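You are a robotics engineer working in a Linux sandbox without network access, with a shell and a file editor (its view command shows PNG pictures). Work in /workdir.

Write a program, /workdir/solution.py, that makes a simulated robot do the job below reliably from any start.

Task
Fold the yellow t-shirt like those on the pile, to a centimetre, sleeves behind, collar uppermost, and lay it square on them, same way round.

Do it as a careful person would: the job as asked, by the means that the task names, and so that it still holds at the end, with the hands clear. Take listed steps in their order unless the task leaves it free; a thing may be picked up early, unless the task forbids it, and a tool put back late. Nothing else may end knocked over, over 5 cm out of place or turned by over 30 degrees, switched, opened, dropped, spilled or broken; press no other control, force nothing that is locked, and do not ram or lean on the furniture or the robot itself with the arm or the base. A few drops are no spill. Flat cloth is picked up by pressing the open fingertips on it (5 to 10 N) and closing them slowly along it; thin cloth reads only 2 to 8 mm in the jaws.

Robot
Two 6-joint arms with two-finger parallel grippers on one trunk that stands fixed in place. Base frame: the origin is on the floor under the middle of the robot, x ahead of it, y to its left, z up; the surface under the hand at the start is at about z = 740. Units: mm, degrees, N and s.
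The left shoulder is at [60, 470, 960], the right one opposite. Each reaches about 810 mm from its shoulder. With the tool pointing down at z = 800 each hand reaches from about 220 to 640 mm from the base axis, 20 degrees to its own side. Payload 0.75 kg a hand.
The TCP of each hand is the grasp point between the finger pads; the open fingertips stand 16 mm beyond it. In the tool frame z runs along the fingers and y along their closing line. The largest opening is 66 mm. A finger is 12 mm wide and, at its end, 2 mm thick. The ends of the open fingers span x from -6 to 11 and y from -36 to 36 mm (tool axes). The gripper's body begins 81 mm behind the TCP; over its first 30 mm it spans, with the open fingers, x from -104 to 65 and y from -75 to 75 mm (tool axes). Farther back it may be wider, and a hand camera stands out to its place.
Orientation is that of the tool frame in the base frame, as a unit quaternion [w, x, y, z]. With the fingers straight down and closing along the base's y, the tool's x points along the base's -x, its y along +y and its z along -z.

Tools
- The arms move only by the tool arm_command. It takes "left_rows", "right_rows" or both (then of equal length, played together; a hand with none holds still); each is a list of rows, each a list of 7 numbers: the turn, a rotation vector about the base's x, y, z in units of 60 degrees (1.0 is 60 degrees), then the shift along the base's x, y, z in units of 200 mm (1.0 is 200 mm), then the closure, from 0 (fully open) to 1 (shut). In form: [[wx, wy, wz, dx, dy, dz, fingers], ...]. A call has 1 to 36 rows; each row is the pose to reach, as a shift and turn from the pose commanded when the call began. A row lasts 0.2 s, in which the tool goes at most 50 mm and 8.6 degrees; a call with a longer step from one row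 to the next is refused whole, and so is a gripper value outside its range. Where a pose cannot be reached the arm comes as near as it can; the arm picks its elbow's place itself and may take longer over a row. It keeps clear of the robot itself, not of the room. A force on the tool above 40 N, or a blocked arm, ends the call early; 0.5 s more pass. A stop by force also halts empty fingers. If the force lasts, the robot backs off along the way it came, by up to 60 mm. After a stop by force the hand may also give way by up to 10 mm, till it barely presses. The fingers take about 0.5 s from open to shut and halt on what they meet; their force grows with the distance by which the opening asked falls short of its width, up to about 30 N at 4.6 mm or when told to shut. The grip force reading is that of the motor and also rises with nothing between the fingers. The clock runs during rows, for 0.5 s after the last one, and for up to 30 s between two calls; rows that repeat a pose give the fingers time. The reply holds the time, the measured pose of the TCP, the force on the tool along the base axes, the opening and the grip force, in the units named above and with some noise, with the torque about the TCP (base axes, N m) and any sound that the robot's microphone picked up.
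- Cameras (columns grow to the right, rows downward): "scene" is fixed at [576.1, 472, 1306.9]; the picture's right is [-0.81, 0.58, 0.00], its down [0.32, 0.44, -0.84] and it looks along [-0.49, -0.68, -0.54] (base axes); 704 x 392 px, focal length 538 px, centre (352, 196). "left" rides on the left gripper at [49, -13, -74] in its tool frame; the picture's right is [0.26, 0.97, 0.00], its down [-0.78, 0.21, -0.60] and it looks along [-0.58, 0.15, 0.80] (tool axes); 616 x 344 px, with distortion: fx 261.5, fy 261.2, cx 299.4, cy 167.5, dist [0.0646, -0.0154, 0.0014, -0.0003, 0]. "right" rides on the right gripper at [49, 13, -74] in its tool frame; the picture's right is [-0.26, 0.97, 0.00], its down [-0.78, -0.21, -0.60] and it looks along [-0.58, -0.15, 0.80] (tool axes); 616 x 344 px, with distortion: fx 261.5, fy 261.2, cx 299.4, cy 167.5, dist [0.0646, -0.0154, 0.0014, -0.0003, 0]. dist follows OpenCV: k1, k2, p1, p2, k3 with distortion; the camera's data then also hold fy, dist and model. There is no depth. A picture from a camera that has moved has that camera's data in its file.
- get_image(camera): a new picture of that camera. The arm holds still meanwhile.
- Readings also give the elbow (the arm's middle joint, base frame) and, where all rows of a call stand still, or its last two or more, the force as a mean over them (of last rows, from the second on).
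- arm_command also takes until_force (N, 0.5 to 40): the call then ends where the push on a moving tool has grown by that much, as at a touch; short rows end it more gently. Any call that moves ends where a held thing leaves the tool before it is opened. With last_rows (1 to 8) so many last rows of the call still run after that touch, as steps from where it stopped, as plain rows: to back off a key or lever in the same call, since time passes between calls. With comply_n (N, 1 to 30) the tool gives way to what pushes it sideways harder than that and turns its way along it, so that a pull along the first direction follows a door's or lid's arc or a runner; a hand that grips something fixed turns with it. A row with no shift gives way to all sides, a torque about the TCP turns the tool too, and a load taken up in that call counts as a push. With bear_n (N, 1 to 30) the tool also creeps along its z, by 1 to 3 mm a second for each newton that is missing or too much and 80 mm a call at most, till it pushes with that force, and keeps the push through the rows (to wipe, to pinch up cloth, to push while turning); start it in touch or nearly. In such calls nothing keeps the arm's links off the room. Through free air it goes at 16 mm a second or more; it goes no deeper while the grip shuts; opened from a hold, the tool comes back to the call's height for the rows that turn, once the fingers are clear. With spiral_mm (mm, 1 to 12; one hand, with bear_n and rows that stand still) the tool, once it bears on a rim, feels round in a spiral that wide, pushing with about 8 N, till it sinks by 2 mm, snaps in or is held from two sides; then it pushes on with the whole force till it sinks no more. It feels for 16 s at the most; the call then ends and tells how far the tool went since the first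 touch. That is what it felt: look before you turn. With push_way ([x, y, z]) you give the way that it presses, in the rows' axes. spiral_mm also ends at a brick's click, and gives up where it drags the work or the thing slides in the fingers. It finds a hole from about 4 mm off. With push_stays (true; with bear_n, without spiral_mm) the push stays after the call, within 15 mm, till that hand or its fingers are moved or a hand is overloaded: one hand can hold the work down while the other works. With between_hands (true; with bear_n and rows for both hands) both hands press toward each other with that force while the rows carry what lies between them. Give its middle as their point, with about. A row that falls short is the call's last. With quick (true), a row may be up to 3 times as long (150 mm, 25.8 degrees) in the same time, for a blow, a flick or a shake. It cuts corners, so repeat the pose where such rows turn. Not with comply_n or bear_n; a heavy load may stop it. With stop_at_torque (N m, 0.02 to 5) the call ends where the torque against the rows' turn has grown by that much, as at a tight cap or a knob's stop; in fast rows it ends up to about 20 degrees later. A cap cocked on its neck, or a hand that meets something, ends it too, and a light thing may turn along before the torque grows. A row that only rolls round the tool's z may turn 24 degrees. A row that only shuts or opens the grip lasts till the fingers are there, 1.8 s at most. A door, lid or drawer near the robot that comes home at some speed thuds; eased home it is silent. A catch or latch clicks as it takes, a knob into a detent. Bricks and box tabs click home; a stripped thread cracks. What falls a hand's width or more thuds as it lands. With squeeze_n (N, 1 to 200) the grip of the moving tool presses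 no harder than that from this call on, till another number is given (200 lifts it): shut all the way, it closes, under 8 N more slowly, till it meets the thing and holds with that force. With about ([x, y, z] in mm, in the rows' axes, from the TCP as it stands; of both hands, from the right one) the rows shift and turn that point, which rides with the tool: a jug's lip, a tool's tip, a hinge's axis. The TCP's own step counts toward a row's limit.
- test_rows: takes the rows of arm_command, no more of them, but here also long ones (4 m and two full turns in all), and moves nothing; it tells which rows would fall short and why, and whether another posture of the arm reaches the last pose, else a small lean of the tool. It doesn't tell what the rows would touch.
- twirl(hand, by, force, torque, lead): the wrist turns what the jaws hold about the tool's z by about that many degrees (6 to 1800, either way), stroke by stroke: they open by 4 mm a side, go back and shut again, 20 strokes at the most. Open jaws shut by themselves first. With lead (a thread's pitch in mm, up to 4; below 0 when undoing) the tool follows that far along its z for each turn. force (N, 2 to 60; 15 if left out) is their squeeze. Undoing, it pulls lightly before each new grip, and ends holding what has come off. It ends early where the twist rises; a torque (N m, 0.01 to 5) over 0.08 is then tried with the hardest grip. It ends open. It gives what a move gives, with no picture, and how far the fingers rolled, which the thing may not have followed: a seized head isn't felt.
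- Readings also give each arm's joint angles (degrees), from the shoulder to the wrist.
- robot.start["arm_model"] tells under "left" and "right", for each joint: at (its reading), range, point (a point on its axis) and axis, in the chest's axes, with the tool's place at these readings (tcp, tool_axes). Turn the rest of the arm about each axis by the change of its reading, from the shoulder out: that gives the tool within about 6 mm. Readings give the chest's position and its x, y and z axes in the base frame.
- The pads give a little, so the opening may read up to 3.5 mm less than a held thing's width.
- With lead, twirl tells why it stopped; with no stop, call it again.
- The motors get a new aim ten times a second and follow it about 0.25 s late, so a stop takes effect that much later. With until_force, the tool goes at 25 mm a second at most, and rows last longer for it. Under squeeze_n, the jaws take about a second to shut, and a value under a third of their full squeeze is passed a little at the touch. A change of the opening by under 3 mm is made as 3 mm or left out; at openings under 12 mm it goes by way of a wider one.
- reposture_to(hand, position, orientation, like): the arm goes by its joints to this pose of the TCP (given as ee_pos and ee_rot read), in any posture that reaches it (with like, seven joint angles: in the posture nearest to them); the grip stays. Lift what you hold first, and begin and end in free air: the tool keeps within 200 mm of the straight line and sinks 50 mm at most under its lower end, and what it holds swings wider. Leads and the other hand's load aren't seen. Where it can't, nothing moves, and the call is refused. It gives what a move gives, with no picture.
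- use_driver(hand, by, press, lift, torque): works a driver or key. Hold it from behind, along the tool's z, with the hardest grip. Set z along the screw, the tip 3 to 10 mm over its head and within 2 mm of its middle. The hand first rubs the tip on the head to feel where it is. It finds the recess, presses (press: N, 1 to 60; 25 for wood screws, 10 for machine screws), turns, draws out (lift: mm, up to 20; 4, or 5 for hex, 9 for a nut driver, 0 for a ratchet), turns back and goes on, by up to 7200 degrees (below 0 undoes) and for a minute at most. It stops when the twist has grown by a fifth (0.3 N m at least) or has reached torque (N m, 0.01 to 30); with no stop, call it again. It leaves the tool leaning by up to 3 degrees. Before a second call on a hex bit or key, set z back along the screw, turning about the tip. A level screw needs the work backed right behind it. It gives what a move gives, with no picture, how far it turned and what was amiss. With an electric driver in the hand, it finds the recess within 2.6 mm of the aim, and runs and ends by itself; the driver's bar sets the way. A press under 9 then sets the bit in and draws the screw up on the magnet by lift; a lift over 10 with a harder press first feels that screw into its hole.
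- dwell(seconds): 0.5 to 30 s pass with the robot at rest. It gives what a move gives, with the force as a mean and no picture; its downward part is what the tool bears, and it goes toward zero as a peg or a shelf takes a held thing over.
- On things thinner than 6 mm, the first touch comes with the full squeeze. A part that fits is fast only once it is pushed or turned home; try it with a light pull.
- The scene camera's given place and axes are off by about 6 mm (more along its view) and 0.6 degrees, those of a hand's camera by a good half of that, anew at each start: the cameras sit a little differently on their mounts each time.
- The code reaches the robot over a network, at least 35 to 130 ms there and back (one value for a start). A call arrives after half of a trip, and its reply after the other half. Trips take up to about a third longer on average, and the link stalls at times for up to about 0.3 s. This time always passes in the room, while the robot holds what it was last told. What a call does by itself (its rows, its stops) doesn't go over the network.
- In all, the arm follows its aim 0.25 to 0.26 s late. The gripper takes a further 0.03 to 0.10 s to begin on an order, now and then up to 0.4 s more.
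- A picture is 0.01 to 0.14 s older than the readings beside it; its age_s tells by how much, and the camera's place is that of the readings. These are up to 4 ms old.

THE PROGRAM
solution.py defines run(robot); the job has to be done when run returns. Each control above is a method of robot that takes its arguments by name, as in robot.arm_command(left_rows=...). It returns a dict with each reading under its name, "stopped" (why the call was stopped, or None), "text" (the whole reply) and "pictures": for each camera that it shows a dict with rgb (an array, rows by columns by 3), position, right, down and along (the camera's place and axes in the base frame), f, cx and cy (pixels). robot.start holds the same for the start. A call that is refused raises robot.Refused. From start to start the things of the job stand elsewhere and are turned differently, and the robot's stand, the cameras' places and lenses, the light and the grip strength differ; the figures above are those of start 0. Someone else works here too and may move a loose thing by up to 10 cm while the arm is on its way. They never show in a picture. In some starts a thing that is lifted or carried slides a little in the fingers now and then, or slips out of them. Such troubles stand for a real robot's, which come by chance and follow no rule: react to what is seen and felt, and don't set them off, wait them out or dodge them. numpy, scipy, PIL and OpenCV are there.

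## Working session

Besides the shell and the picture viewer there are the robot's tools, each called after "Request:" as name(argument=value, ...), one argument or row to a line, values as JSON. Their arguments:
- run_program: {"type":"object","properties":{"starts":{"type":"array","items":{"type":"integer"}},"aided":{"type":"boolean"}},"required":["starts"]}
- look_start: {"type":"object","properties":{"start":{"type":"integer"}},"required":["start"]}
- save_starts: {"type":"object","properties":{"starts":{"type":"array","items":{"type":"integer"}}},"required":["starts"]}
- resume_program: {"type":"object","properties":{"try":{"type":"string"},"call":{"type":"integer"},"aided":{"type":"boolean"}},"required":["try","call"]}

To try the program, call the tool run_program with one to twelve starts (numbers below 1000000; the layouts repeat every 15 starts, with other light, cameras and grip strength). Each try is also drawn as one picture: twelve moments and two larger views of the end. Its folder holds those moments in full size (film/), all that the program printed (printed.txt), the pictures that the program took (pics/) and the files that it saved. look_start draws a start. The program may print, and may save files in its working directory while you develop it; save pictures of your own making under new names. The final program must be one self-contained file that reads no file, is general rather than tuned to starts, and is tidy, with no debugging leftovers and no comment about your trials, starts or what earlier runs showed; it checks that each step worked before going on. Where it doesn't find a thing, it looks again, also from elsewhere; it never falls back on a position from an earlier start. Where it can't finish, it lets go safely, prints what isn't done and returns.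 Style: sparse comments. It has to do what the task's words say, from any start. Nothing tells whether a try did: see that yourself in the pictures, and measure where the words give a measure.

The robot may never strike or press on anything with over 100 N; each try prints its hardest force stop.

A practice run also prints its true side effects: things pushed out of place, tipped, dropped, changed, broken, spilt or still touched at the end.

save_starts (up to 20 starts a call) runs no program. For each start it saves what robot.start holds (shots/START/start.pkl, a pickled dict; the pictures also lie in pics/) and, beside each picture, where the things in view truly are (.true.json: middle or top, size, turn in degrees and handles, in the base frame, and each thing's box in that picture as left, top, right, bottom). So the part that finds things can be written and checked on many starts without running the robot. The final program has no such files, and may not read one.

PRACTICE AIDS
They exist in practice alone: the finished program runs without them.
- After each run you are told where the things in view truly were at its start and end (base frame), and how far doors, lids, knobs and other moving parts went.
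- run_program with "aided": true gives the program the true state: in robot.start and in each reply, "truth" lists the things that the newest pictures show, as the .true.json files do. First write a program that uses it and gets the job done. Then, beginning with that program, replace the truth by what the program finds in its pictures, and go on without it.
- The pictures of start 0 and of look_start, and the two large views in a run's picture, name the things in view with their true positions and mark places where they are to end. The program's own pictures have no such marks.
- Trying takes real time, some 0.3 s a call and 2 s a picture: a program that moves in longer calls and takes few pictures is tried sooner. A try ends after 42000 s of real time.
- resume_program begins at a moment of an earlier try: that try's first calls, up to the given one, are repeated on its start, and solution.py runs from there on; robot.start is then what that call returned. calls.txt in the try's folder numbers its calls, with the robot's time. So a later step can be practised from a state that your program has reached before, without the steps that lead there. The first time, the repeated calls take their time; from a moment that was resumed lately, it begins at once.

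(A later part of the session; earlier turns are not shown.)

```bash
cd /workdir; cat src/push.py src/dbg.py; cat tmp/sum.sh; cat tmp/show.py; ls runs | tail -30
```

```text
HALF = np.array([99.5, 90.0])
GYRATION = 63.0
PUSH_LEAN = 21.0
STAND_OFF = 28.0


def spin(deg):
    return np.exp(1j * np.radians(deg))


def pairs(z):
    return np.stack([np.real(z), np.imag(z)], -1)


@functools.cache
def strokes():
    """Straight strokes of a fingertip against the pile, in the pile's axes, with the shift and turn they give."""
    side, offset, slant, length = np.array(list(itertools.product(
        range(0, 360, 90), range(-60, 61, 15), range(-30, 31, 10), (15, 25, 38, 55, 75, 100, 125))), float).T
    half = np.where(side % 180, HALF[1], HALF[0])
    touch, stroke = spin(side) * (1j * offset - half), spin(side + slant) * length
    shift, angle, stays = 0j, 0.0, True
    for _ in range(10):
        step = stroke / 10 / spin(side + angle)
        ahead = step.real / (1 + (offset / GYRATION) ** 2)
        twist = -offset * ahead / GYRATION ** 2
        offset = offset + step.imag + twist * half
        shift, angle = shift + ahead * spin(side + angle), angle + np.degrees(twist)
        stays &= (abs(offset) < 62) & (abs(angle) < 35)
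    return [a[stays] for a in (touch, stroke, side + angle / 2, shift, angle)]


def push_tilt(arm, tip, facing):
    """The tilt along the pushed side that brings tip into reach; nan where none will do."""
    wrist = (tip - complex(*arm.shoulder[:2])) / spin(facing) - arm.length * np.sin(np.radians(PUSH_LEAN))
    lack = np.maximum(abs(wrist.imag) - np.sqrt(np.maximum(575 ** 2 - wrist.real ** 2, 0)), 0) / arm.length
    possible = (lack < 0.5) & (abs(wrist.real) < 575) & (abs(wrist) > 200) & (abs(np.angle(wrist, deg=True)) < 150)
    return np.where(possible, np.degrees(np.arcsin(np.minimum(lack, 1))) * np.sign(wrist.imag), np.nan)


def plan_push(arms, pile, miss, clearance):
    """The first of a few strokes that bring miss(place, angle) down: hand, start, end, facing,
    and the pile's place and angle after it."""
    touch, stroke, facing, shift, angle = strokes()
    rim = np.array([a * HALF[0] + 1j * b * HALF[1] for a in (-1, -0.5, 0, 0.5, 1) for b in (-1, -0.5, 0, 0.5, 1)
                    if 1 in (abs(a), abs(b))])
    place, turned, cost, first = np.array([complex(*pile.origin)]), np.array([pile.angle]), np.zeros(1), None
    least, nearest = min(8, clearance(pairs(place + rim * spin(turned))).min() - 2), min(318, pile.origin[0] - 4)
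    best = (miss(place, turned)[0] * 12, None)
    for _ in range(4):
        place, turned, cost = place[:, None], turned[:, None], cost[:, None]
        start, way, face = place + touch * spin(turned), stroke * spin(turned), turned + facing
        back = start - STAND_OFF * spin(face)
        tilts = np.array([np.maximum(*(abs(push_tilt(arms[h], p, face)) for p in (back, start + way))) for h in HANDS])
        tilts = np.where(np.isnan(tilts), 1e4, tilts)
        cost = cost + 60 + 0.2 * abs(stroke) + 0.6 * abs(angle) + tilts.min(0)
        cost[(clearance(pairs(back)) < 20) | (clearance(pairs(start + way)) < 20) | (back.real < 275)] = 1e4
        before = place, turned
        place, turned = place + shift * spin(turned), turned + angle
        cost[place.real < nearest] = 1e4
        score = cost + 1.5 * miss(place, turned)
        i, j = np.unravel_index(np.argsort(score, None)[:6000], score.shape)
        free = cost[i, j] < 1e4
        for u in (0.5, 1):
            middle = (before[0][i, 0] + u * shift[j] * spin(before[1][i, 0]))[:, None]
            free &= clearance(pairs(middle + rim * spin(before[1][i, 0] + u * angle[j])[:, None])).min(1) > least
        i, j = i[free], j[free]
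        if not len(i):
            break
        if first is None:
            first = np.array([(HANDS[tilts[:, 0, k].argmin()], start[0, k], start[0, k] + way[0, k], face[0, k],
                               place[0, k], turned[0, k]) for k in j], object)
        else:
            first = first[i]
        place, turned, cost = place[i, j], turned[i, j], cost[i, j]
        total = cost + 12 * miss(place, turned)
        if total.min() < best[0]:
            best = total.min(), first[total.argmin()]
        cells = np.round([place.real / 16, place.imag / 16, turned / 6])
        keep = np.sort(np.unique(cells, axis=1, return_index=True)[1])[:120]
        place, turned, cost, first = place[keep], turned[keep], cost[keep], first[keep]
    return best[1]


def push(rig, hand, start, end, facing):
    """Strokes the lowest shirt of the pile with the shut fingers."""
    arm, normal = rig.arms[hand], heading(facing)
    tilt = max((float(push_tilt(arm, p, facing)) for p in (start - STAND_OFF * spin(facing), end)), key=abs)
    R = turn(np.append(normal, 0) * tilt) @ tool(facing, PUSH_LEAN)
    start, end, height = pairs(start), pairs(end) + 2 * normal, V["pz"] + 0.1 * abs(tilt)
    back = start - STAND_OFF * normal
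    travel(rig, {hand: (at(back - 12 * normal, 140), R, 1)})
    rig.take_up_error([hand])
    rig.follow({hand: [(at(back, 26),)]})
    rig.take_up_error([hand])
    rig.trim[hand][2] = np.clip(26 + TABLE - rig.tip(hand)[2], -30, 30)
    rig.follow({hand: [(at(xy, height),) for xy in (back, back, start - 4 * normal, end, end)]}, 16)
    rig.follow({hand: [(at(end - 24 * normal, 16),), (at(end - 36 * normal, 140),)]})
    rig.forget_error()


import time, pickle, os

def note(*a):
    with open("notes.txt", "a") as f: print(*a, file=f)

class Spy:
    """Development wrapper: logs every call."""
    def __init__(s, robot):
        s.r = robot; s.start = robot.start; s.Refused = robot.Refused
        s.log = [dict(robot.start, tag="start")]; s.n = 0; s.rig = None; s.t0 = time.time()
    def __getattr__(s, name):
        def call(**kw):
            t = time.time(); rep = getattr(s.r, name)(**kw); s.n += 1
            d = dict(rep, tag=name, args=kw, n=s.n)
            d["pictures"] = {k: dict(p, rgb=cv2.imencode(".jpg", p["rgb"], [1, 96])[1]) for k, p in rep["pictures"].items()}
            s.log.append(d)
            if name == "arm_command":
                hs = [h for h in HANDS if h + "_rows" in kw]; line = ""
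                for h in hs:
                    R = Rotation.from_quat(np.roll(rep[h + "_ee_rot"], -1)).as_matrix()
                    tip = np.array(rep[h + "_ee_pos"]) + TIP * R[:, 2]
                    line += " | %s %s F%s o%.1f" % (h[0], np.round(tip).astype(int), np.round(rep[h + "_contact_force"]).astype(int), rep[h + "_opening"])
                note("[%d] t=%.1f r=%.0f rows=%d%s" % (s.n, rep["t"], time.time() - t, len(kw[hs[0] + "_rows"]), line))
                if rep["stopped"]: note("   STOPPED " + rep["stopped"])
                for l in rep["text"].split("\n"):
                    if l and not (l.startswith(("left_", "right_", "chest", "t:")) or "joints allow" in l or "stops so far" in l or l == rep["stopped"]): note("   !! " + l)
            return rep
        return call
    def show(s):
        for d in s.log[::-1][:4]:
            for t in d.get("truth") or []:
                if "yellow" in t["name"]:
                    return note("   truth " + str({k: (np.array(v).astype(int).tolist() if k != "lies_open" else v) for k, v in t.items() if k in ("own_corners", "neck", "top_z", "lies_open", "corners")}))
    def pile(s):
        T = sorted([t for t in s.log[-1].get("truth") or [] if "folded" in t["name"]], key=lambda t: -t["centre"][2])
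        if T: note("   pile", [(*map(int, t["centre"][:2]), int(wrap(t["yaw"] + 90))) for t in T])
    def stack(s, rim):
        T = [t for d in s.log[-4:] for t in d.get("truth") or []]
        P = sorted([t for t in T if "folded" in t["name"]], key=lambda t: -t["centre"][2]); Y = [t for t in T if "yellow" in t["name"]]
        if P and Y:
            F = Frame(P[0]["centre"][:2], P[0]["yaw"] + 90); y = Y[-1]
            f = lambda k: F.local(np.array(y[k])[..., :2]).round().astype(int).tolist()
            note("TRUE slab z", int(P[0]["centre"][2]), "corners", f("corners"), "own", f("own_corners"), "neck", f("neck"), "top", int(y["top_z"]))
            r = F.local(rim); note("BOX u", r[:, 0].min().round(), r[:, 0].max().round(), "w", r[:, 1].min().round(), r[:, 1].max().round(), "slab2", F.local(P[1]["centre"][:2]).round() if len(P) > 1 else "")
    def save(s):
        pickle.dump(s.log, open("log.pkl", "wb")); pickle.dump(s.rig.errors, open("cal.pkl", "wb"))

def which():
    return int(re.search(r"start(\d+)", os.getcwd()).group(1))

def spy_on(robot):
    global SPY
    SPY = Spy(robot)
    V.update(VARIANTS.get(which(), {})); note(VARIANTS.get(which(), {}))
    return SPY

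def film(rig, paths, F):
    for i in range(-1, len(paths["left"]) - 1):
        if i >= 0: rig.follow({h: p[i:i + 1] for h, p in paths.items()}, 28)
        rig.view("scene")
        for t in SPY.log[-1].get("truth") or []:
            if "yellow" in t["name"]:
                note("FILM", [(*F.local(rig.tip(h)[:2]).round(), round(rig.tip(h)[2] - TABLE)) for h in HANDS], F.local(np.array(t["own_corners"])[:, :2]).round().astype(int).tolist(), F.local(t["neck"][:2]).round())
    return {h: p[-1:] for h, p in paths.items()}

def resume(job):
    run, steps = V["resume"]; rig = job.rig
    rig.adopt(pickle.load(open(f"/workdir/runs/{run}/cal.pkl", "rb")))
    job.free = np.float32(np.minimum(MAP.xy[..., 0] - 195, 200))
    job.frame = job.place = Frame(*V["frame"]); job.home = job.pile = Frame(*V["pile"])
    def do():
        job.look_at_pile(job.pile); job.home = job.pile
        job.look_at_shirt(height=6)
        for s in steps.split():
            if s == "look": job.look_at_packet()
            elif s in ("fold_corners", "fold_sleeves", "fold_hem", "fold_half", "stack"): job.retry(getattr(job, s))
            else: getattr(job, s)()
    job.do = do; job.return_pile = lambda: None
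cd /workdir; for d in runs/$1_*; do echo "== ${d#*start} $(head -1 $d/notes.txt | tr -d "'{}")"; grep -E "^(${2:-short|packet|BOX|TRUE|resync|   STOP})" $d/notes.txt | sed -E 's/^(packet \[[^]]*\] [-0-9]+ [-0-9]+ L [0-9]+ W [0-9]+).*/\1/; s/ own \[\[.*\]\] neck/ neck/; s/slab z 791 corners //; s/\.0//g; s/^resync (.).*/resync \1/' | cut -c1-100 | uniq | tr '\n' ';'; grep '^widths' $d/notes.txt | tail -1 | sed 's/\.[0-9]*//g; s/  */ /g'; done
import sys,re,os;sys.path.insert(0,'/workdir/dev')
from off import *
S=module(('core','see','shape'))
def load(run):
    L,V,arms=views_of(S,run);e=pickle.load(open(f'/workdir/runs/{run}/cal.pkl','rb'))
    for v in V:v.correct(e)
    return L,V
def marks(run):
    """(tag, last call number, line) for the notes that follow a survey"""
    out=[];n=0
    for l in open(f'/workdir/runs/{run}/notes.txt'):
        m=re.match(r'\[(\d+)\] t=',l)
        if m:n=int(m.group(1))
        elif re.match(r'hem |widths|packet|STACK|flat|cuffs',l):
            t=l.split()[0]
            if out and out[-1][1]==n:
                if t in('STACK','flat'):out[-1]=(t,n,l)
            else:out.append((t,n,l))
    return out
if __name__=='__main__':
    # show.py cols res tags run...   tags: comma list, with [i] selection e.g. hem,flat,widths-1,packet0,STACK
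    ims=[];cols=int(sys.argv[1]);res=float(sys.argv[2])
    for run in sys.argv[4:]:
        L,V=load(run);M=marks(run)
        for spec in sys.argv[3].split(','):
            tag,i=re.match(r'([A-Za-z]+)(-?\d*)',spec).groups();sel=[m for m in M if m[0]==tag]
            if i:sel=sel[int(i):][:1] or [None]
            for m in sel:
                if m is None:ims.append(np.zeros((9,9,3),np.uint8));continue
                t,n,l=m;W=[v for v in V if n-3<=v.n<=n+2 and v.camera!='scene'];h=8
                g={'widths':((230,-235),(670,235)) if os.environ.get('WIDE') else ((230,-135),(670,165)),'packet':((400,-140),(680,160))}.get(t,((220,-250),(700,250)));g=((220,-240),(440,250)) if os.environ.get('TOP') else g;g=g2=S.Grid(*g,res);tr=W[-1].truth
                if t=='packet':h=22
                if t=='STACK':
                    v=[float(x) for x in re.findall(r'-?\d+\.?\d*',l)];F=S.Frame(v[4:6],v[6]);h=80
                    g=S.Grid((-140,-150),(140,150),res);g2=S.Grid((-140,-150),(140,150),res);g2.xy=F(g.xy);tr=None
                im,px=annotate(mosaic(S,W,g2,h),g,tr,f'{run[9:]} {n}')
                if t=='STACK':cv2.rectangle(im,px([99.5,90]),px([-99.5,-90]),(255,0,0))
                ims.append(im)
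    sheet(ims,cols,'/workdir/tmp/a.png')
025_start109
025_start110
025_start111
026_start88
027_start88
028_start112
028_start113
028_start114
028_start115
028_start116
028_start117
028_start118
028_start119
028_start120
028_start121
028_start122
028_start123
029_start120
030_start125
030_start126
030_start127
030_start128
030_start129
030_start130
030_start131
030_start132
030_start133
030_start134
030_start135
030_start136
```

```bash
cd /workdir; sh tmp/sum.sh 030 'short|flat|sleeve|tuck|centre|half|packet|TRUE|widths|   STOP' 2>&1 | cut -c1-1500; for s in 132 133 135; do echo $s; cat runs/030_start$s/printed.txt; done
```

```text
== 125 cz: 5
short 0 [72. 69.];short 1 [21. 10.];   STOPPED stopped in row 6 (right hand): the force on the tool passed its limit at 46 N (the readin;   STOPPED stopped in row 8 (left hand): the force on the tool passed its limit at 40 N (the reading;short 0 [16. 13.];short 1 [14.  9.];short 2 [14. 10.];short 3 [14. 11.];flat [256.   8.] 4.4 4.3;sleeve [128. 184.  18.] -26;widths [ 87.   79.   78.5  79.5  90.5 122. ] [117.  216.5 138.  136.5 140.  140. ];sleeve [119. 179.  20.] -34;widths [ 83.   77.   78.   79.5  90.5 121. ] [ 72.5  71.   69.5  68.5  97.  109. ];tuck 336 100 70;widths [83.  77.  78.5 79.5 80.5 78. ] [ 72.5  69.5  69.5  68.5  97.  109. ];tuck 314 92 78;widths [81.  77.  80.5 83.  86.5 88. ] [72.5 71.  67.5 62.  55.5 48. ];centre [19. -1.] 3.8;half {'left': np.float64(31.5), 'right': np.float64(22.5)} {'left': np.float64(54.5), 'right': np.fl;packet [540.  50.] 11 8 L 186 W 162;packet [541.  50.] 11 8 L 185 W 161;packet [ 354. -222.] 13 8 L 191 W 194;TRUE [[93, -84], [87, 87], [-83, 80], [-98, -80]] neck [94, 4] top 836;widths [81 77 80 83 86 88 ] [72 71 67 62 55 48 ]
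== 126 cz: 7, hbrush: 1.0
short 0 [71. 64.];short 1 [16. 12.];short 2 [10. 10.];flat [267. -20.] 7.1 5.4;flat [264. -15.] 7 7.4;sleeve [139. 177.  17.] -26;widths [83.5 80.5 75.  75.5 75.  72.5] [112.  212.5 180.  139.5 139.5 134.5];sleeve [129. 176.  21.] -34;widths [83.5 80.5 75.  75.5 73.  70.5] [75.5 80.5 71.5 69.  87.5 98.5];tuck 326 77 38;widths [83.5 81.5 75.  75.5 71.  68.5] [75.5 82.5 77.5 69.  69.5 64. ];centre [16.  6.] -0.5;half {'left': np.float64(37), 'right': np.float64(35)} {'left': np.float64(58.5), 'right': np.float6;packet [535.  20.] 10 6 L 187 W 181;packet [536.  20.] 9 6 L 187 W 180;packet [ 482. -199.] 28 6 L 194 W 201;TRUE [[117, -31], [79, 109], [-82, 90], [-82, -70]] neck [103, 18] top 838;widths [83 81 75 75 71 68] [75 82 77 69 69 64 ]
== 127 cz: 5, hrise: 120
short 0 [60. 56.];   STOPPED stopped in row 6 (right hand): the force on the tool passed its limit at 47 N (the readin;   STOPPED stopped in row 7 (left hand): the force on the tool passed its limit at 40 N (the reading;short 0 [10.  5.];short 1 [8. 5.];flat [245.   3.] 5.5 2.6;flat [252.  21.] 0.9 2.6;sleeve [119. 187.  14.] -26;widths [81.  74.  77.5 80.5 81.5 80.5] [127.  217.5 144.  139.  140.  145. ];sleeve [124. 177.  20.] -34;widths [83.  78.  77.5 80.5 79.5 78.5] [ 66.5  67.5  66.   67.  107.5 109. ];tuck 312 100 82;widths [81.  76.  79.5 86.5 91.5 94.5] [68.5 69.5 65.5 61.  54.  47.5];centre [12.  4.] 3.4;half {'left': np.float64(33.5), 'right': np.float64(27.5)} {'left': np.float64(47.5), 'right': np.fl;packet [534.  49.] 6 4 L 184 W 156;packet [535.  48.] 5 4 L 185 W 155;packet [ 432. -223.] 31 4 L 193 W 163;TRUE [[98, -86], [84, 77], [-84, 70], [-95, -77]] neck [95, -14] top 839;widths [81 76 79 86 91 94] [68 69 65 61 54 47]
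== 128 cz: 7
short 0 [61. 56.];short 1 [44. 17.];short 2 [10.  9.];flat [213.  14.] 1.5 6.3;flat [246.  15.] 2 4.5;sleeve [132. 182.  15.] -26;widths [86.5 78.5 76.5 74.5 74.  74. ] [124.5 212.5 131.  135.  141.5 139.5];sleeve [116. 170.  28.] -34;widths [86.5 78.5 76.5 74.5 72.  72. ] [ 67.   67.   67.   71.  115.5 114.5];tuck 309 103 91;widths [86.5 78.5 76.5 74.5 72.  74. ] [67.  67.  69.  72.5 67.5 63.5];centre [12.  5.] -0.1;half {'left': np.float64(34), 'right': np.float64(22)} {'left': np.float64(56.5), 'right': np.float6;packet [543.  32.] 5 2 L 184 W 153;packet [543.  33.] 4 2 L 182 W 153;   STOPPED stopped in row 2 (left hand): the force on the tool passed its limit at 42 N (the reading;packet [ 435. -214.] 20 2 L 188 W 164;TRUE [[95, -85], [83, 82], [-78, 72], [-77, -78]] neck [101, -9] top 835;widths [86 78 76 74 72 74 ] [67 67 69 72 67 63]
== 129 cz: 5, hbrush: 1.0
short 0 [73. 65.];short 1 [12.  5.];short 2 [9. 9.];flat [257.   3.] 3.4 3.8;sleeve [130. 182.  20.] -26;widths [87.  74.  76.5 81.  84.  85.5] [123.5 218.  182.  137.  139.  142.5];sleeve [124. 178.  19.] -34;widths [89.5 82.  82.5 85.  87.  87.5] [ 70.5  69.5  72.   69.  110.  124. ];tuck 344 68 38;widths [88.  88.  78.5 68.5 54.5 41.5] [ 62.5  67.5  73.5  77.  116.5 137. ];tuck 316 114 96;widths [86.  87.5 82.5 79.  71.  61.5] [66.5 70.5 73.5 73.  68.5 60. ];centre [20. 11.] -1.7;half {'left': np.float64(35.5), 'right': np.float64(30)} {'left': np.float64(58), 'right': np.float6;packet [531.  26.] 2 2 L 181 W 172;packet [531.  26.] 3 2 L 180 W 173;packet [ 352. -219.] 6 2 L 190 W 198;TRUE [[95, -88], [86, 90], [-77, 92], [-89, -80]] neck [97, -5] top 837;widths [86 87 82 79 71 61] [66 70 73 73 68 60 ]
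== 130 cz: 7, hrise: 120
== 131 cz: 5, sw: (-32, -40), roll: 46
short 0 [68. 62.];short 1 [6. 0.];flat [265.   1.] 4.5 1.9;sleeve [121. 181.  13.] -32;widths [74.  72.  69.  72.5 75.  74.5] [134.  210.  143.  137.5 139.  141.5];sleeve [119. 169.  23.] -40;widths [74.  72.  69.  72.5 77.  76.5] [ 66.   66.   65.   65.5  94.  106.5];tuck 318 93 60;widths [74.  72.  69.  72.5 75.  74.5] [68.  68.  67.  66.5 65.  63. ];centre [ 4. -2.] 1.3;half {'left': np.float64(27), 'right': np.float64(22.5)} {'left': np.float64(51), 'right': np.float6;packet [542.  31.] 7 6 L 182 W 153;packet [542.  30.] 7 6 L 184 W 154;packet [ 424. -224.] 27 6 L 186 W 157;TRUE [[92, -76], [90, 76], [-89, 72], [-90, -76]] neck [91, -5] top 835;widths [74 72 69 72 75 74] [68 68 67 66 65 63 ]
== 132 cz: 7, hbrush: 1.0, sw: (-32, -40), roll: 46
short 0 [66. 61.];short 1 [21. 11.];short 2 [20. 14.];short 3 [23. 19.];flat [252.  21.] -0.8 9.1;short 0 [23. 18.];short 1 [23. 21.];short 2 [20. 22.];short 3 [20. 20.];flat [262.  34.] -3.5 10;short 0 [29.  9.];short 1 [21.  7.];short 2 [20.  8.];short 3 [19.  8.];flat [275.  19.] 1.8 4.3;flat [270.  24.] 0.8 8.8;== 133 cz: 5, hrise: 120, sw: (-32, -40), roll: 46
short 0 [70. 64.];short 1 [9. 5.];short 2 [9. 8.];flat [259.   4.] 2.5 3.4;sleeve [123. 184.  16.] -32;widths [77.  70.5 72.  75.5 78.5 76. ] [125.5 215.  181.5 136.5 137.5 136.5];sleeve [128. 176.  19.] -40;widths [77.  74.5 72.  77.5 78.5 76. ] [64.5 63.5 61.5 56.  83.  88.5];tuck 310 80 49;tuck 316 76 46;widths [77.  74.5 74.  79.5 80.5 82. ] [64.5 65.  64.5 59.5 53.  47.5];tuck 345 55 46;widths [71.5 82.5 70.5 51.5 34.5  9. ] [52.5 59.  67.5 72.  75.5 73.5];centre [26. 16.] -8.4;half {'left': np.float64(31.5), 'right': np.float64(25)} {'left': np.float64(54.5), 'right': np.floa;packet [530.   2.] -5 -6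 L 176 W 154;packet [530.   1.] -5 -6 L 177 W 152;packet [ 336. -208.] -9 -6 L 184 W 183;TRUE [[84, 77], [-79, 66], [-81, -76], [97, -91]] neck [98, -26] top 842;widths [71 82 70 51 34 9 ] [52 59 67 72 75 73]
== 134 cz: 7, sw: (-32, -40), roll: 46
short 0 [58. 56.];short 1 [16.  7.];short 2 [15.  6.];short 3 [15.  6.];flat [256.   3.] 5.4 4.1;flat [259.  11.] 3 5.1;sleeve [125. 183.  10.] -32;widths [77.5 74.5 73.5 77.  75.  78. ] [124.5 215.  142.5 139.5 143.  140. ];sleeve [121. 175.  29.] -40;widths [77.5 76.5 73.5 78.5 77.  78. ] [ 66.   63.   64.   63.5  98.5 105. ];tuck 314 93 66;widths [79.5 76.5 75.5 80.5 83.  86. ] [66.  63.  66.  63.5 59.  55.5];centre [17.  2.] 2.4;half {'left': np.float64(32.5), 'right': np.float64(23)} {'left': np.float64(51.5), 'right': np.floa;packet [540.  37.] 6 5 L 190 W 156;packet [540.  37.] 4 5 L 190 W 157;packet [ 346. -267.] 17 5 L 187 W 162;TRUE [[101, -84], [89, 84], [-84, 72], [-87, -72]] neck [98, -1] top 840;widths [79 76 75 80 83 86 ] [66 63 66 63 59 55]
== 135 cz: 5, hbrush: 1.0, sw: (-32, -40), roll: 46
short 0 [64. 60.];   STOPPED stopped in row 4 (right hand): the force on the tool passed its limit at 40 N (the readin;   STOPPED stopped in row 7 (left hand): the force on the tool passed its limit at 40 N (the reading;short 0 [8. 7.];   STOPPED stopped in row 4 (right hand): the force on the tool passed its limit at 40 N (the readin;   STOPPED stopped in row 6 (left hand): the force on the tool passed its limit at 40 N (the reading;   STOPPED stopped in row 2 (left hand): the force on the tool passed its limit at 40 N (the reading;short 0 [2. 4.];flat [273.  33.] -1.3 1.7;sleeve [122. 184.  23.] -32;widths [ 66.   58.5  62.   69.5  96.  106. ] [133.  222.5 139.5 138.  138.5 137.5];sleeve [120. 182.  22.] -40;widths [ 95.5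  84.5  76.   75.5  96.  114. ] [36.5 41.  49.5 56.  98.5 94. ];tuck 312 94 76;widths [93.5 86.5 78.  77.  69.  59.5] [36.5 41.  51.  57.5 99.  96. ];tuck 308 95 68;widths [89.5 84.5 82.  85.5 85.  84.5] [42.5 41.  45.5 46.  40.5 37.5];tuck 347 60 46;widths [93.5 88.  77.5 65.5 51.  44. ] [38.5 39.  43.5 48.  48.5 41.5];widths [93 88 77 65 51 44 ] [38 39 43 48 48 41]
== 136 cz: 7, hrise: 120, sw: (-32, -40), roll: 46
short 0 [71. 65.];short 1 [11.  4.];short 2 [11.  5.];flat [267.  -3.] 2.6 2.9;flat [264. -11.] 5.9 6.9;sleeve [141. 180.  18.] -32;widths [ 83.5  78.   68.   69.5  91.  127. ] [126.5 224.5 185.  137.  138.  138. ];sleeve [116. 188.  21.] -40;widths [ 75.5  72.   64.   69.5  91.  127. ] [72.5 74.  74.5 70.5 84.  93.5];tuck 322 96 82;widths [76.  72.  66.  67.5 66.5 56.5] [ 70.5  74.   74.5  72.5  90.  103.5];tuck 338 84 46;widths [76.  72.  64.  69.5 72.5 71. ] [70.5 76.  78.5 76.5 65.5 55.5];centre [18.  4.] 0.6;half {'left': np.float64(34), 'right': np.float64(27.5)} {'left': np.float64(48), 'right': np.float6;packet [531.  24.] 6 7 L 188 W 164;widths [76 72 64 69 72 71 ] [70 76 78 76 65 55]
132
smooth_shoulders: the shirt doesn't lie flat
smooth_shoulders: the shirt doesn't lie flat
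lay_flat: smooth_shoulders failed
lay_flat: the shirt doesn't lie flat
Not done: lay_flat failed
133
fold_hem: the right hand caught no cloth
fold_hem: the shirt doesn't lie where it should
stacked 184 by 183 mm, 9 mm off the pile's middle
135
smooth_shoulders: the force on the tool passed its limit at 40 N
smooth_shoulders: the force on the tool passed its limit at 40 N
lay_flat: smooth_shoulders failed
fold_hem: the shirt doesn't lie where it should
fold_hem: the shirt doesn't lie where it should
fold_hem: the shirt doesn't lie where it should
Not done: fold_hem failed
```

```bash
cd /workdir; WIDE=1 python tmp/show.py 5 1.3 flat-1,widths 030_start135 030_start133
```

```text
(no output)
```

View /workdir/tmp/a.png

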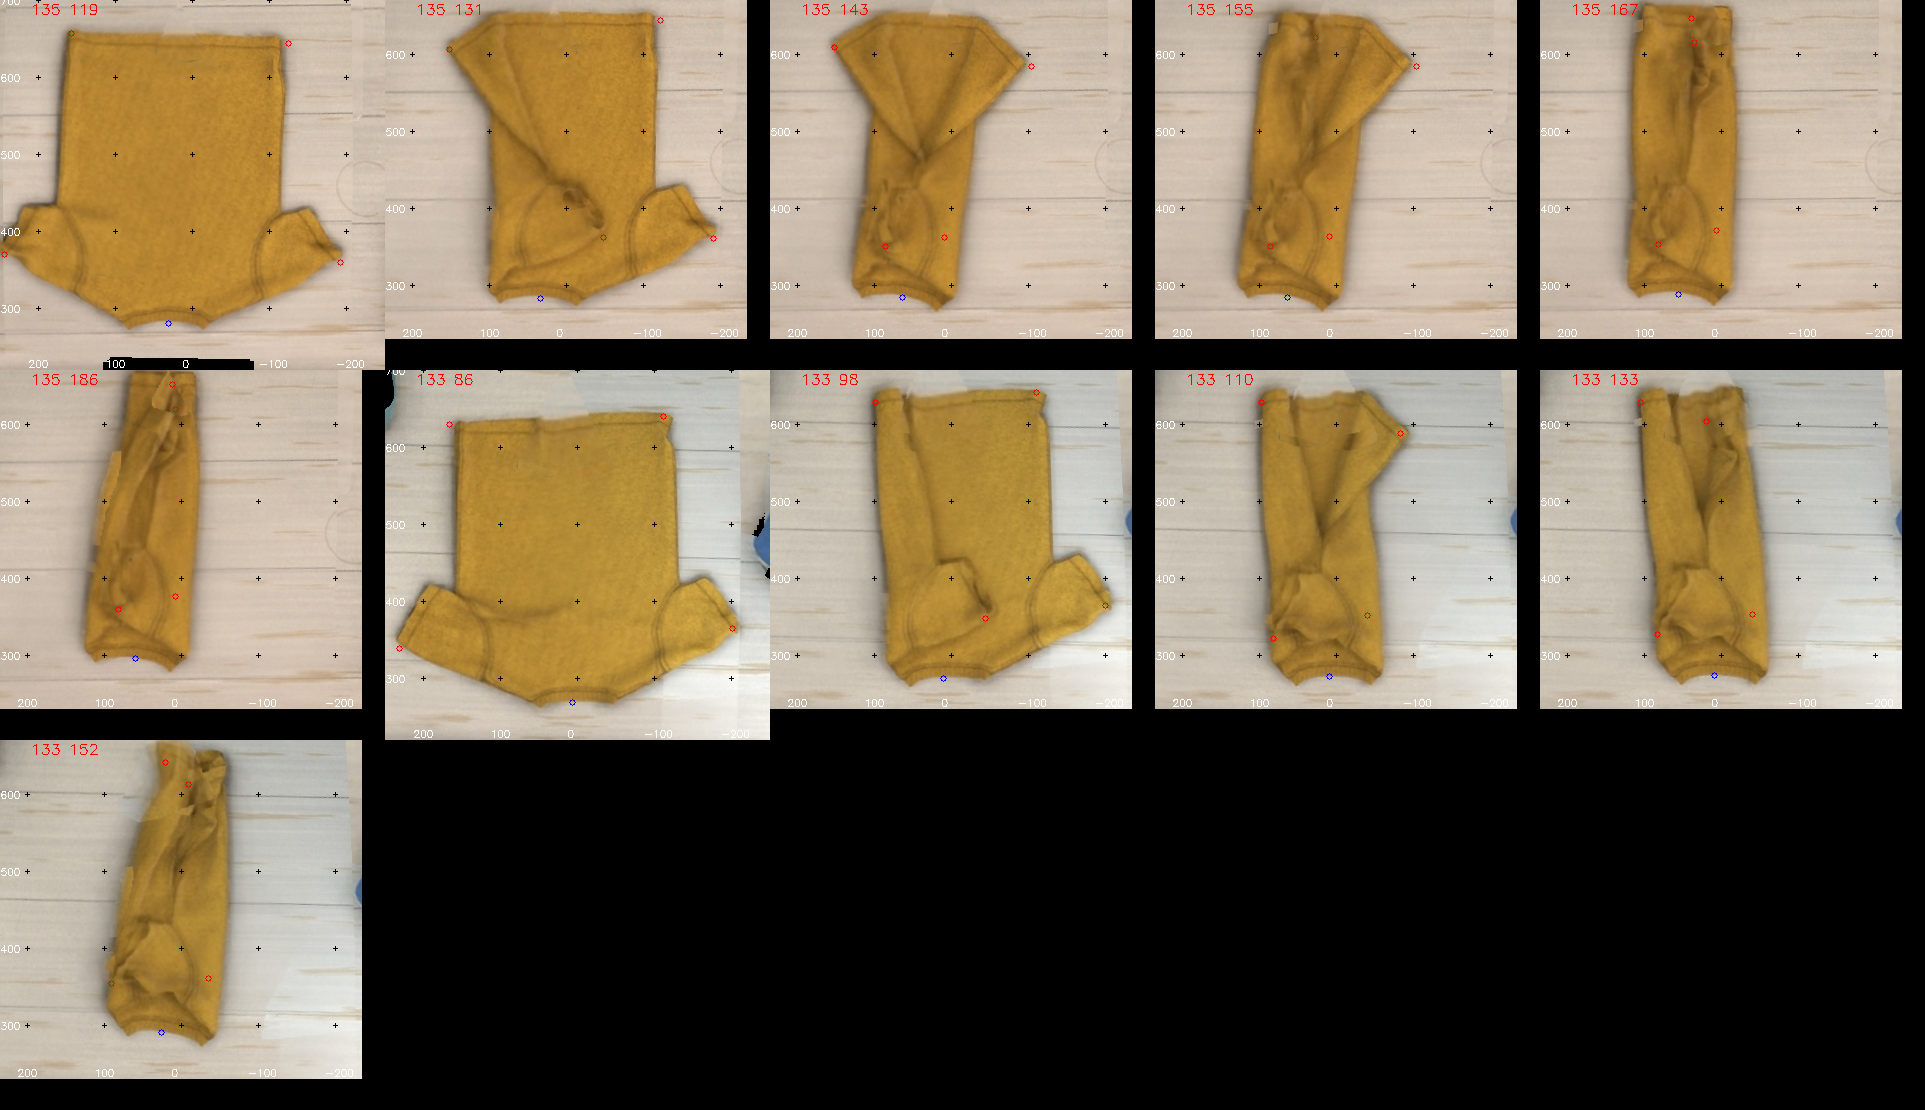

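```bash
cd /workdir; sh tmp/sum.sh 029 'sleeve|tuck|packet|TRUE|widths' | cut -c1-900; WIDE=1 python tmp/show.py 6 1.45 hem 030_start132; cp tmp/a.png tmp/b.png;  WIDE=1 python tmp/show.py 6 1.3 flat-1,widths,packet0,STACK 030_start126 029_start120
```

```text
== 120 resume: (028_start120, check_flat fold_sleeves fold_hem fold_half), film: 1, frame: ((257, -5), 3), pile: ((333, -369), -3)
sleeve [122. 180.  21.] -18;widths [82.5 80.5 78.5 80.5 86.5 86.5] [139.  214.5 135.  133.  137.5 133. ];sleeve [119. 177.  19.] -26;widths [84.5 82.5 80.5 82.5 88.5 88.5] [ 81.5  81.   79.   85.   91.5 103. ];tuck 342 70;widths [92.  88.5 78.5 66.5 46.  42.5] [ 73.5  77.   81.   89.  101.5 115. ];tuck 334 94;widths [82.5 82.5 78.5 76.5 74.  70. ] [83.  87.  87.  85.  77.5 70. ];packet [528.  15.] L 188 W 189 [87.5 92.5 91. ] [88.  95.  92.5] [87.5 90.5 94.  99.5 98.5] [102.   ;widths [82 82 78 76 74 70 ] [83 87 87 85 77 70 ]
```

View /workdir/tmp/b.png

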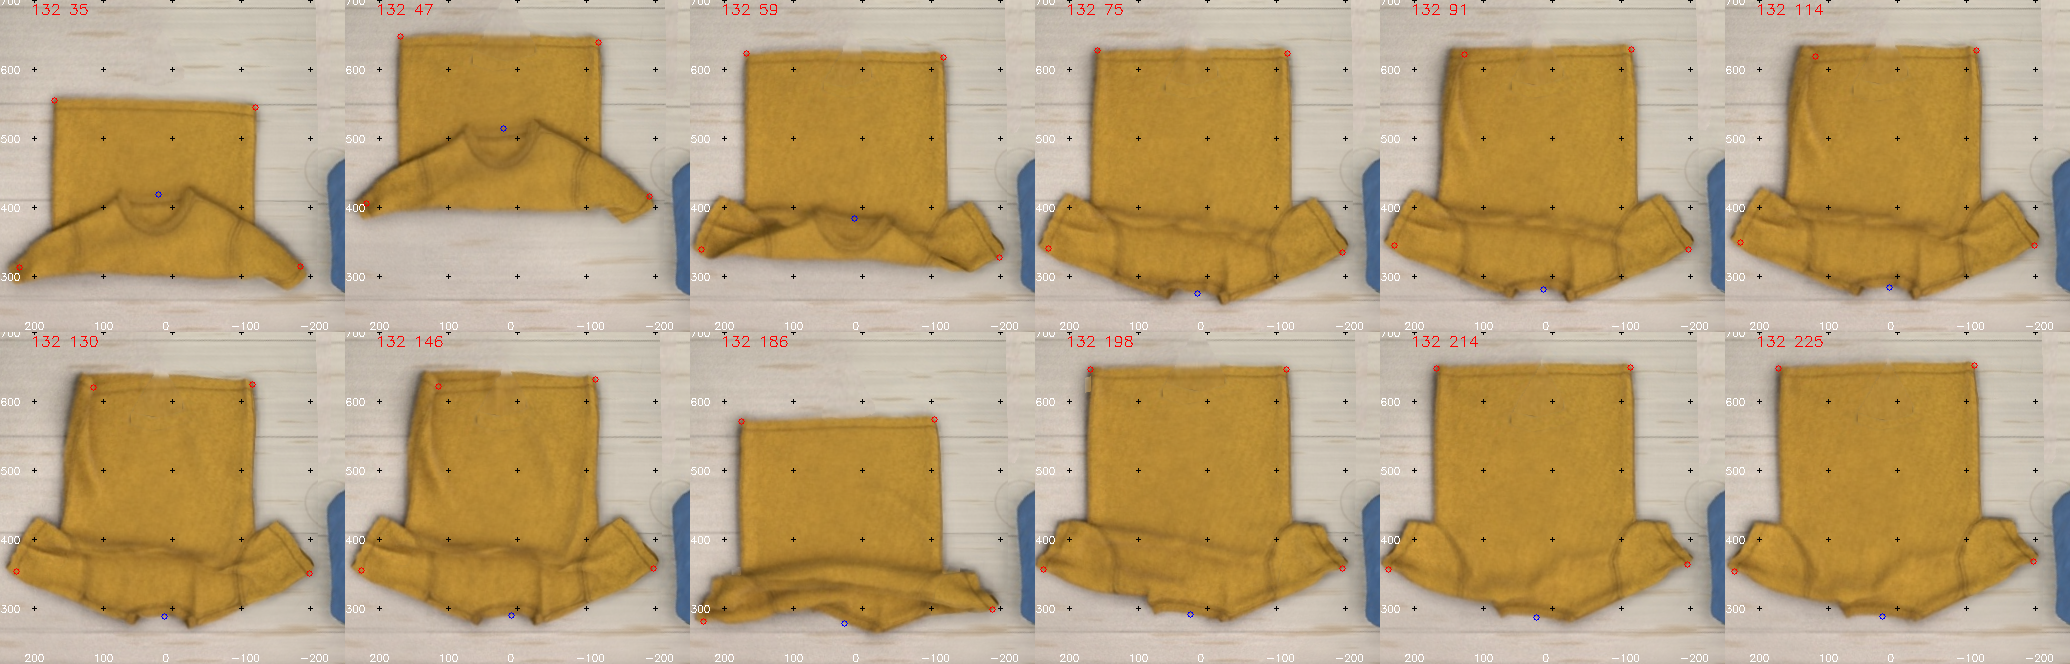

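View /workdir/tmp/a.png

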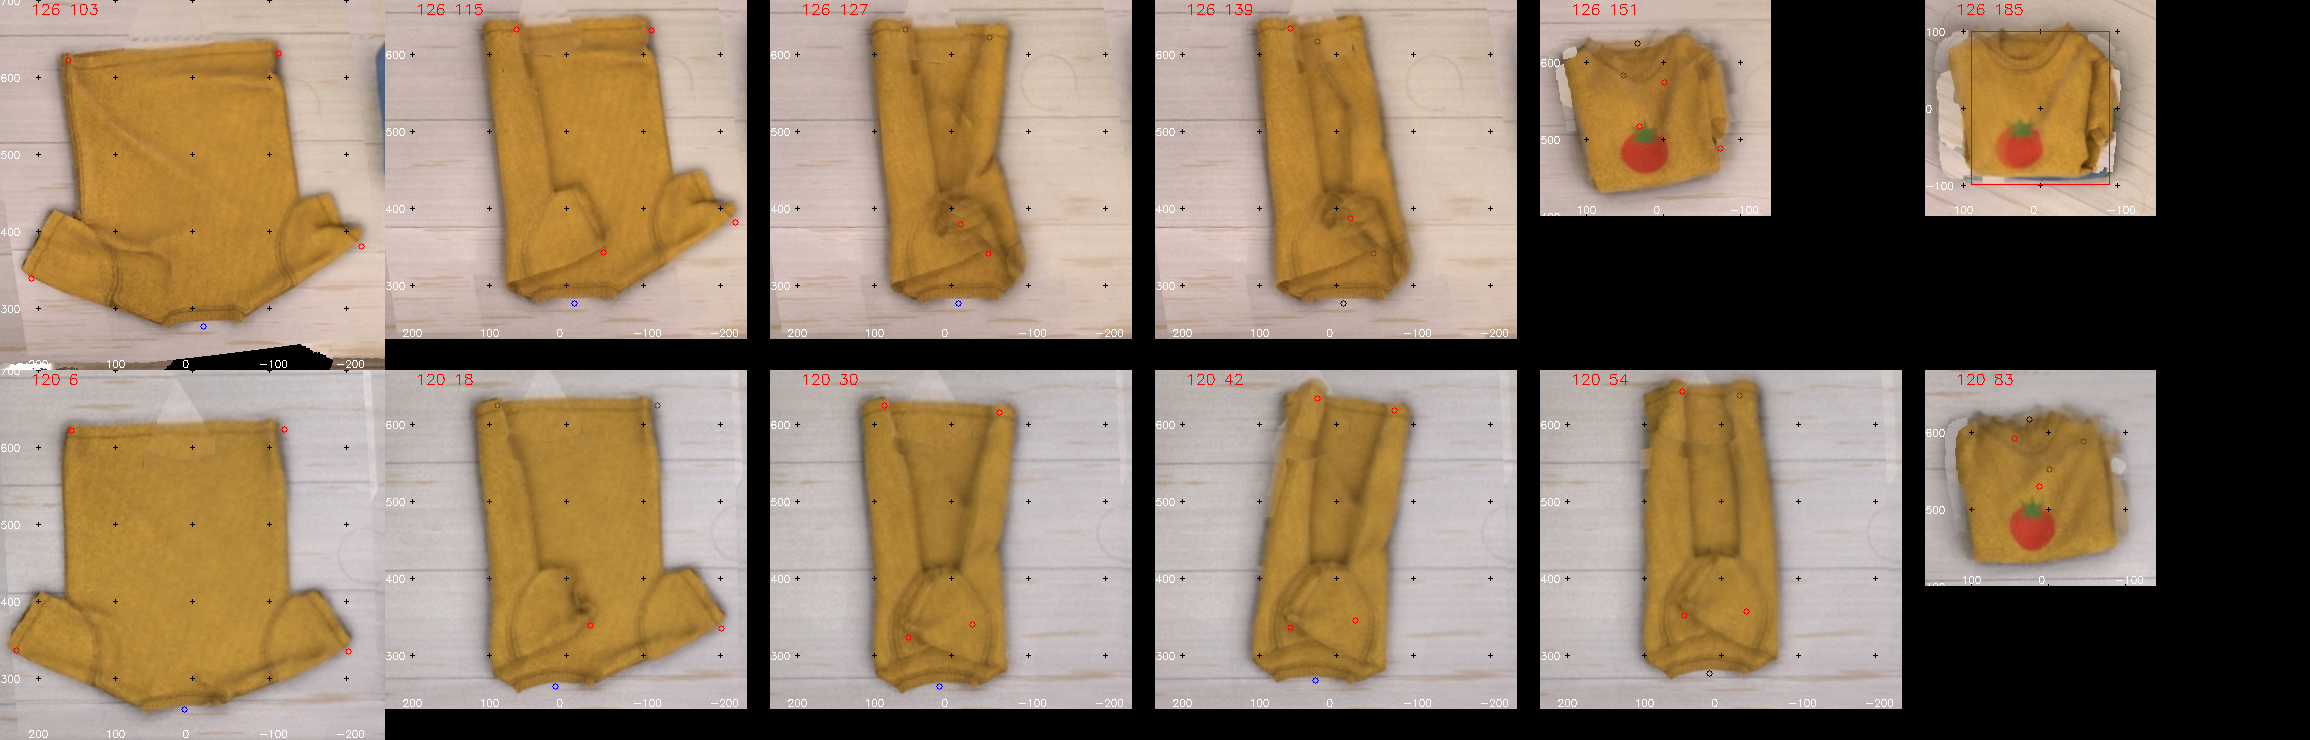

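```bash
cd /workdir; for s in 125 127 135; do echo == $s; grep -B5 -A4 -m1 STOPPED runs/030_start$s/notes.txt | cut -c1-210; done; echo; for s in 131 129; do grep -A14 -m1 '^short' runs/030_start$s/notes.txt | cut -c1-130; done
```

```text
== 125
[74] t=151.0 r=24 rows=5 | l [268 207 942] F[ 5 -5  0] o65.9 | r [579 -47 867] F[ 8  5 -6] o0.0
[75] t=154.4 r=8 rows=12 | l [585  -5 851] F[-6  5  4] o0.0 | r [ 411 -201  933] F[ 7  5 -1] o65.9
[76] t=156.0 r=18 rows=5 | l [593 -10 760] F[-6  5 17] o0.0
[77] t=159.1 r=57 rows=12 | r [409 -26 788] F[ 8  5 15] o65.9
[78] t=160.8 r=32 rows=19 | r [426  -9 787] F[ -7 -10   1] o65.9
   STOPPED stopped in row 6 (right hand): the force on the tool passed its limit at 46 N (the readings are from after the stop) (hand on the other arm); the commanded pose is now the measured one
[79] t=163.2 r=35 rows=8 | l [580  -2 781] F[ 3  0 -1] o33.0 | r [426  -8 841] F[4 4 1] o33.0
   STOPPED stopped in row 8 (left hand): the force on the tool passed its limit at 40 N (the readings are from after the stop); the commanded pose is now the measured one
[80] t=164.5 r=3 rows=2 | l [577   2 821] F[ 5 -3 -5] o33.0 | r [425  -9 892] F[-4 -6 -4] o33.0
[81] t=167.6 r=7 rows=12 | l [ 443  219 1074] F[10 -6  5] o65.9 | r [ 444 -184 1056] F[10 10  6] o65.9
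== 127
[66] t=140.2 r=22 rows=5 | l [264 206 939] F[ 5 -5 -1] o66.0 | r [588 -59 872] F[10  6 -4] o0.0
[67] t=143.3 r=7 rows=12 | l [594   9 855] F[-5  5  4] o0.0 | r [ 406 -204  934] F[ 8  5 -1] o66.0
[68] t=144.8 r=15 rows=5 | l [602   4 763] F[-7  6 16] o0.0
[69] t=147.8 r=60 rows=12 | r [408 -30 791] F[10  7 14] o66.0
[70] t=149.5 r=38 rows=19 | r [425 -14 790] F[ -9 -10   1] o66.0
   STOPPED stopped in row 6 (right hand): the force on the tool passed its limit at 47 N (the readings are from after the stop) (hand on the other arm); the commanded pose is now the measured one
[71] t=151.5 r=53 rows=8 | l [595   6 771] F[0 1 2] o33.0 | r [424 -14 818] F[2 2 2] o33.0
   STOPPED stopped in row 7 (left hand): the force on the tool passed its limit at 40 N (the readings are from after the stop); the commanded pose is now the measured one
[72] t=152.5 r=19 rows=2 | l [591   7 809] F[ 7 -6 -6] o33.0 | r [421 -18 852] F[ 0 -1 -5] o33.0
[73] t=155.6 r=7 rows=12 | l [ 438  220 1068] F[11 -8  5] o66.0 | r [ 436 -186 1053] F[12 10  6] o66.0
== 135
[58] t=124.1 r=27 rows=5 | l [275 193 935] F[ 4 -5 -1] o65.9 | r [595 -63 862] F[ 9  5 -4] o0.0
[59] t=127.3 r=8 rows=12 | l [576  -8 837] F[-6  5  3] o0.0 | r [ 409 -210  925] F[ 7  5 -3] o65.9
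[60] t=128.9 r=20 rows=5 | l [586 -14 752] F[-6  5 20] o0.0
[61] t=132.0 r=77 rows=12 | r [416 -36 788] F[ 9  5 19] o65.9
[62] t=133.4 r=36 rows=19 | r [427 -25 786] F[-3 -3  2] o65.9
   STOPPED stopped in row 4 (right hand): the force on the tool passed its limit at 40 N (the readings are from after the stop) (hand on the other arm); the commanded pose is now the measured one
[63] t=135.5 r=61 rows=8 | l [577 -12 754] F[-2  3  2] o33.1 | r [426 -26 812] F[1 1 2] o33.1
   STOPPED stopped in row 7 (left hand): the force on the tool passed its limit at 40 N (the readings are from after the stop); the commanded pose is now the measured one
[64] t=136.5 r=26 rows=2 | l [578 -12 799] F[ 6 -6 -8] o33.1 | r [422 -28 848] F[ 0  1 -4] o33.1
[65] t=139.8 r=9 rows=13 | l [ 449  206 1073] F[11 -8  5] o65.9 | r [ 441 -191 1045] F[12  8  5] o65.9

short 0 [68. 62.]
[62] t=125.0 r=11 rows=12 | l [432 244 948] F[ 0 -1  2] o66.0 | r [615 -29 847] F[-7 -5  4] o0.0
[63] t=126.5 r=18 rows=5 | r [619 -25 749] F[-6 -5 12] o0.0
[64] t=129.6 r=77 rows=12 | l [407  63 758] F[ 8 -9 -5] o66.0
[65] t=134.0 r=123 rows=19 | l [257  51 872] F[ 0  0 -4] o66.0
[66] t=135.6 r=30 rows=5 | l [280 189 941] F[ 4 -6 -1] o66.0 | r [619 -88 877] F[10  4 -4] o0.0
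[67] t=138.4 r=8 rows=10 | l [608  16 848] F[-8  6  3] o0.0 | r [ 436 -212  932] F[ 0 -1 -4] o66.0
[68] t=140.0 r=20 rows=5 | l [607  15 747] F[-7  3 11] o0.0
[69] t=143.0 r=65 rows=12 | r [412 -36 757] F[ 9 12 -4] o66.0
[70] t=147.6 r=89 rows=20 | r [256 -37 874] F[ 0  1 -5] o66.0
[71] t=149.3 r=20 rows=5 | l [607  75 870] F[ 9 -6 -5] o0.0 | r [ 277 -175  941] F[ 4  6 -1] o66.0
[72] t=151.9 r=7 rows=10 | l [ 451  211 1072] F[11 -9  5] o65.5 | r [ 444 -191 1067] F[-8 -8 -6] o66.0
[75] t=155.2 r=7 rows=12 | l [ 236   22 1061] F[-6 10 -4] o65.5 | r [ 295 -298 1080] F[5 4 5] o66.0
   truth {'corners': [[654, -116, 742], [639, 173, 742], [351, 235, 742], [354, -181, 755]], 'top_z': 765, 'own_corners': [[639, 1
hem [646.  31.] 3.8 1.7 0.0
short 0 [73. 65.]
[86] t=169.4 r=11 rows=12 | l [425 238 944] F[0 0 2] o65.9 | r [611 -30 850] F[-7 -4  4] o0.0
[87] t=171.0 r=19 rows=5 | r [620 -26 757] F[-5 -4 13] o0.0
[88] t=174.0 r=82 rows=12 | l [400  62 757] F[ 8 -9 -3] o65.9
[89] t=178.5 r=109 rows=19 | l [251  55 872] F[ 1 -1 -4] o65.9
[90] t=180.1 r=21 rows=5 | l [273 194 938] F[ 4 -5 -1] o65.9 | r [613 -86 879] F[ 8  5 -5] o0.0
[91] t=182.9 r=7 rows=11 | l [607  20 846] F[-6  4  4] o0.0 | r [ 417 -214  932] F[ 1  0 -4] o65.9
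[92] t=184.5 r=16 rows=5 | l [612  17 750] F[-4  2 12] o0.0
[93] t=187.4 r=65 rows=12 | r [397 -41 756] F[ 8 12 -4] o65.9
[94] t=191.8 r=116 rows=19 | r [251 -35 874] F[ 0  1 -4] o65.9
[95] t=193.4 r=24 rows=5 | l [610  79 873] F[ 7 -5 -5] o0.0 | r [ 268 -172  937] F[ 5  6 -1] o65.9
[96] t=196.1 r=7 rows=10 | l [ 449  209 1068] F[10 -7  4] o65.9 | r [ 438 -194 1066] F[-8 -5 -4] o65.9
[99] t=199.2 r=8 rows=12 | l [ 230   17 1060] F[-4  8 -3] o65.9 | r [ 286 -297 1077] F[6 4 3] o65.9
   truth {'corners': [[643, -121, 747], [640, 160, 744], [356, 236, 742], [356, -209, 748]], 'top_z': 762, 'own_corners': [[640, 1
hem [640.  23.] 1.9 1.7 0.0
```

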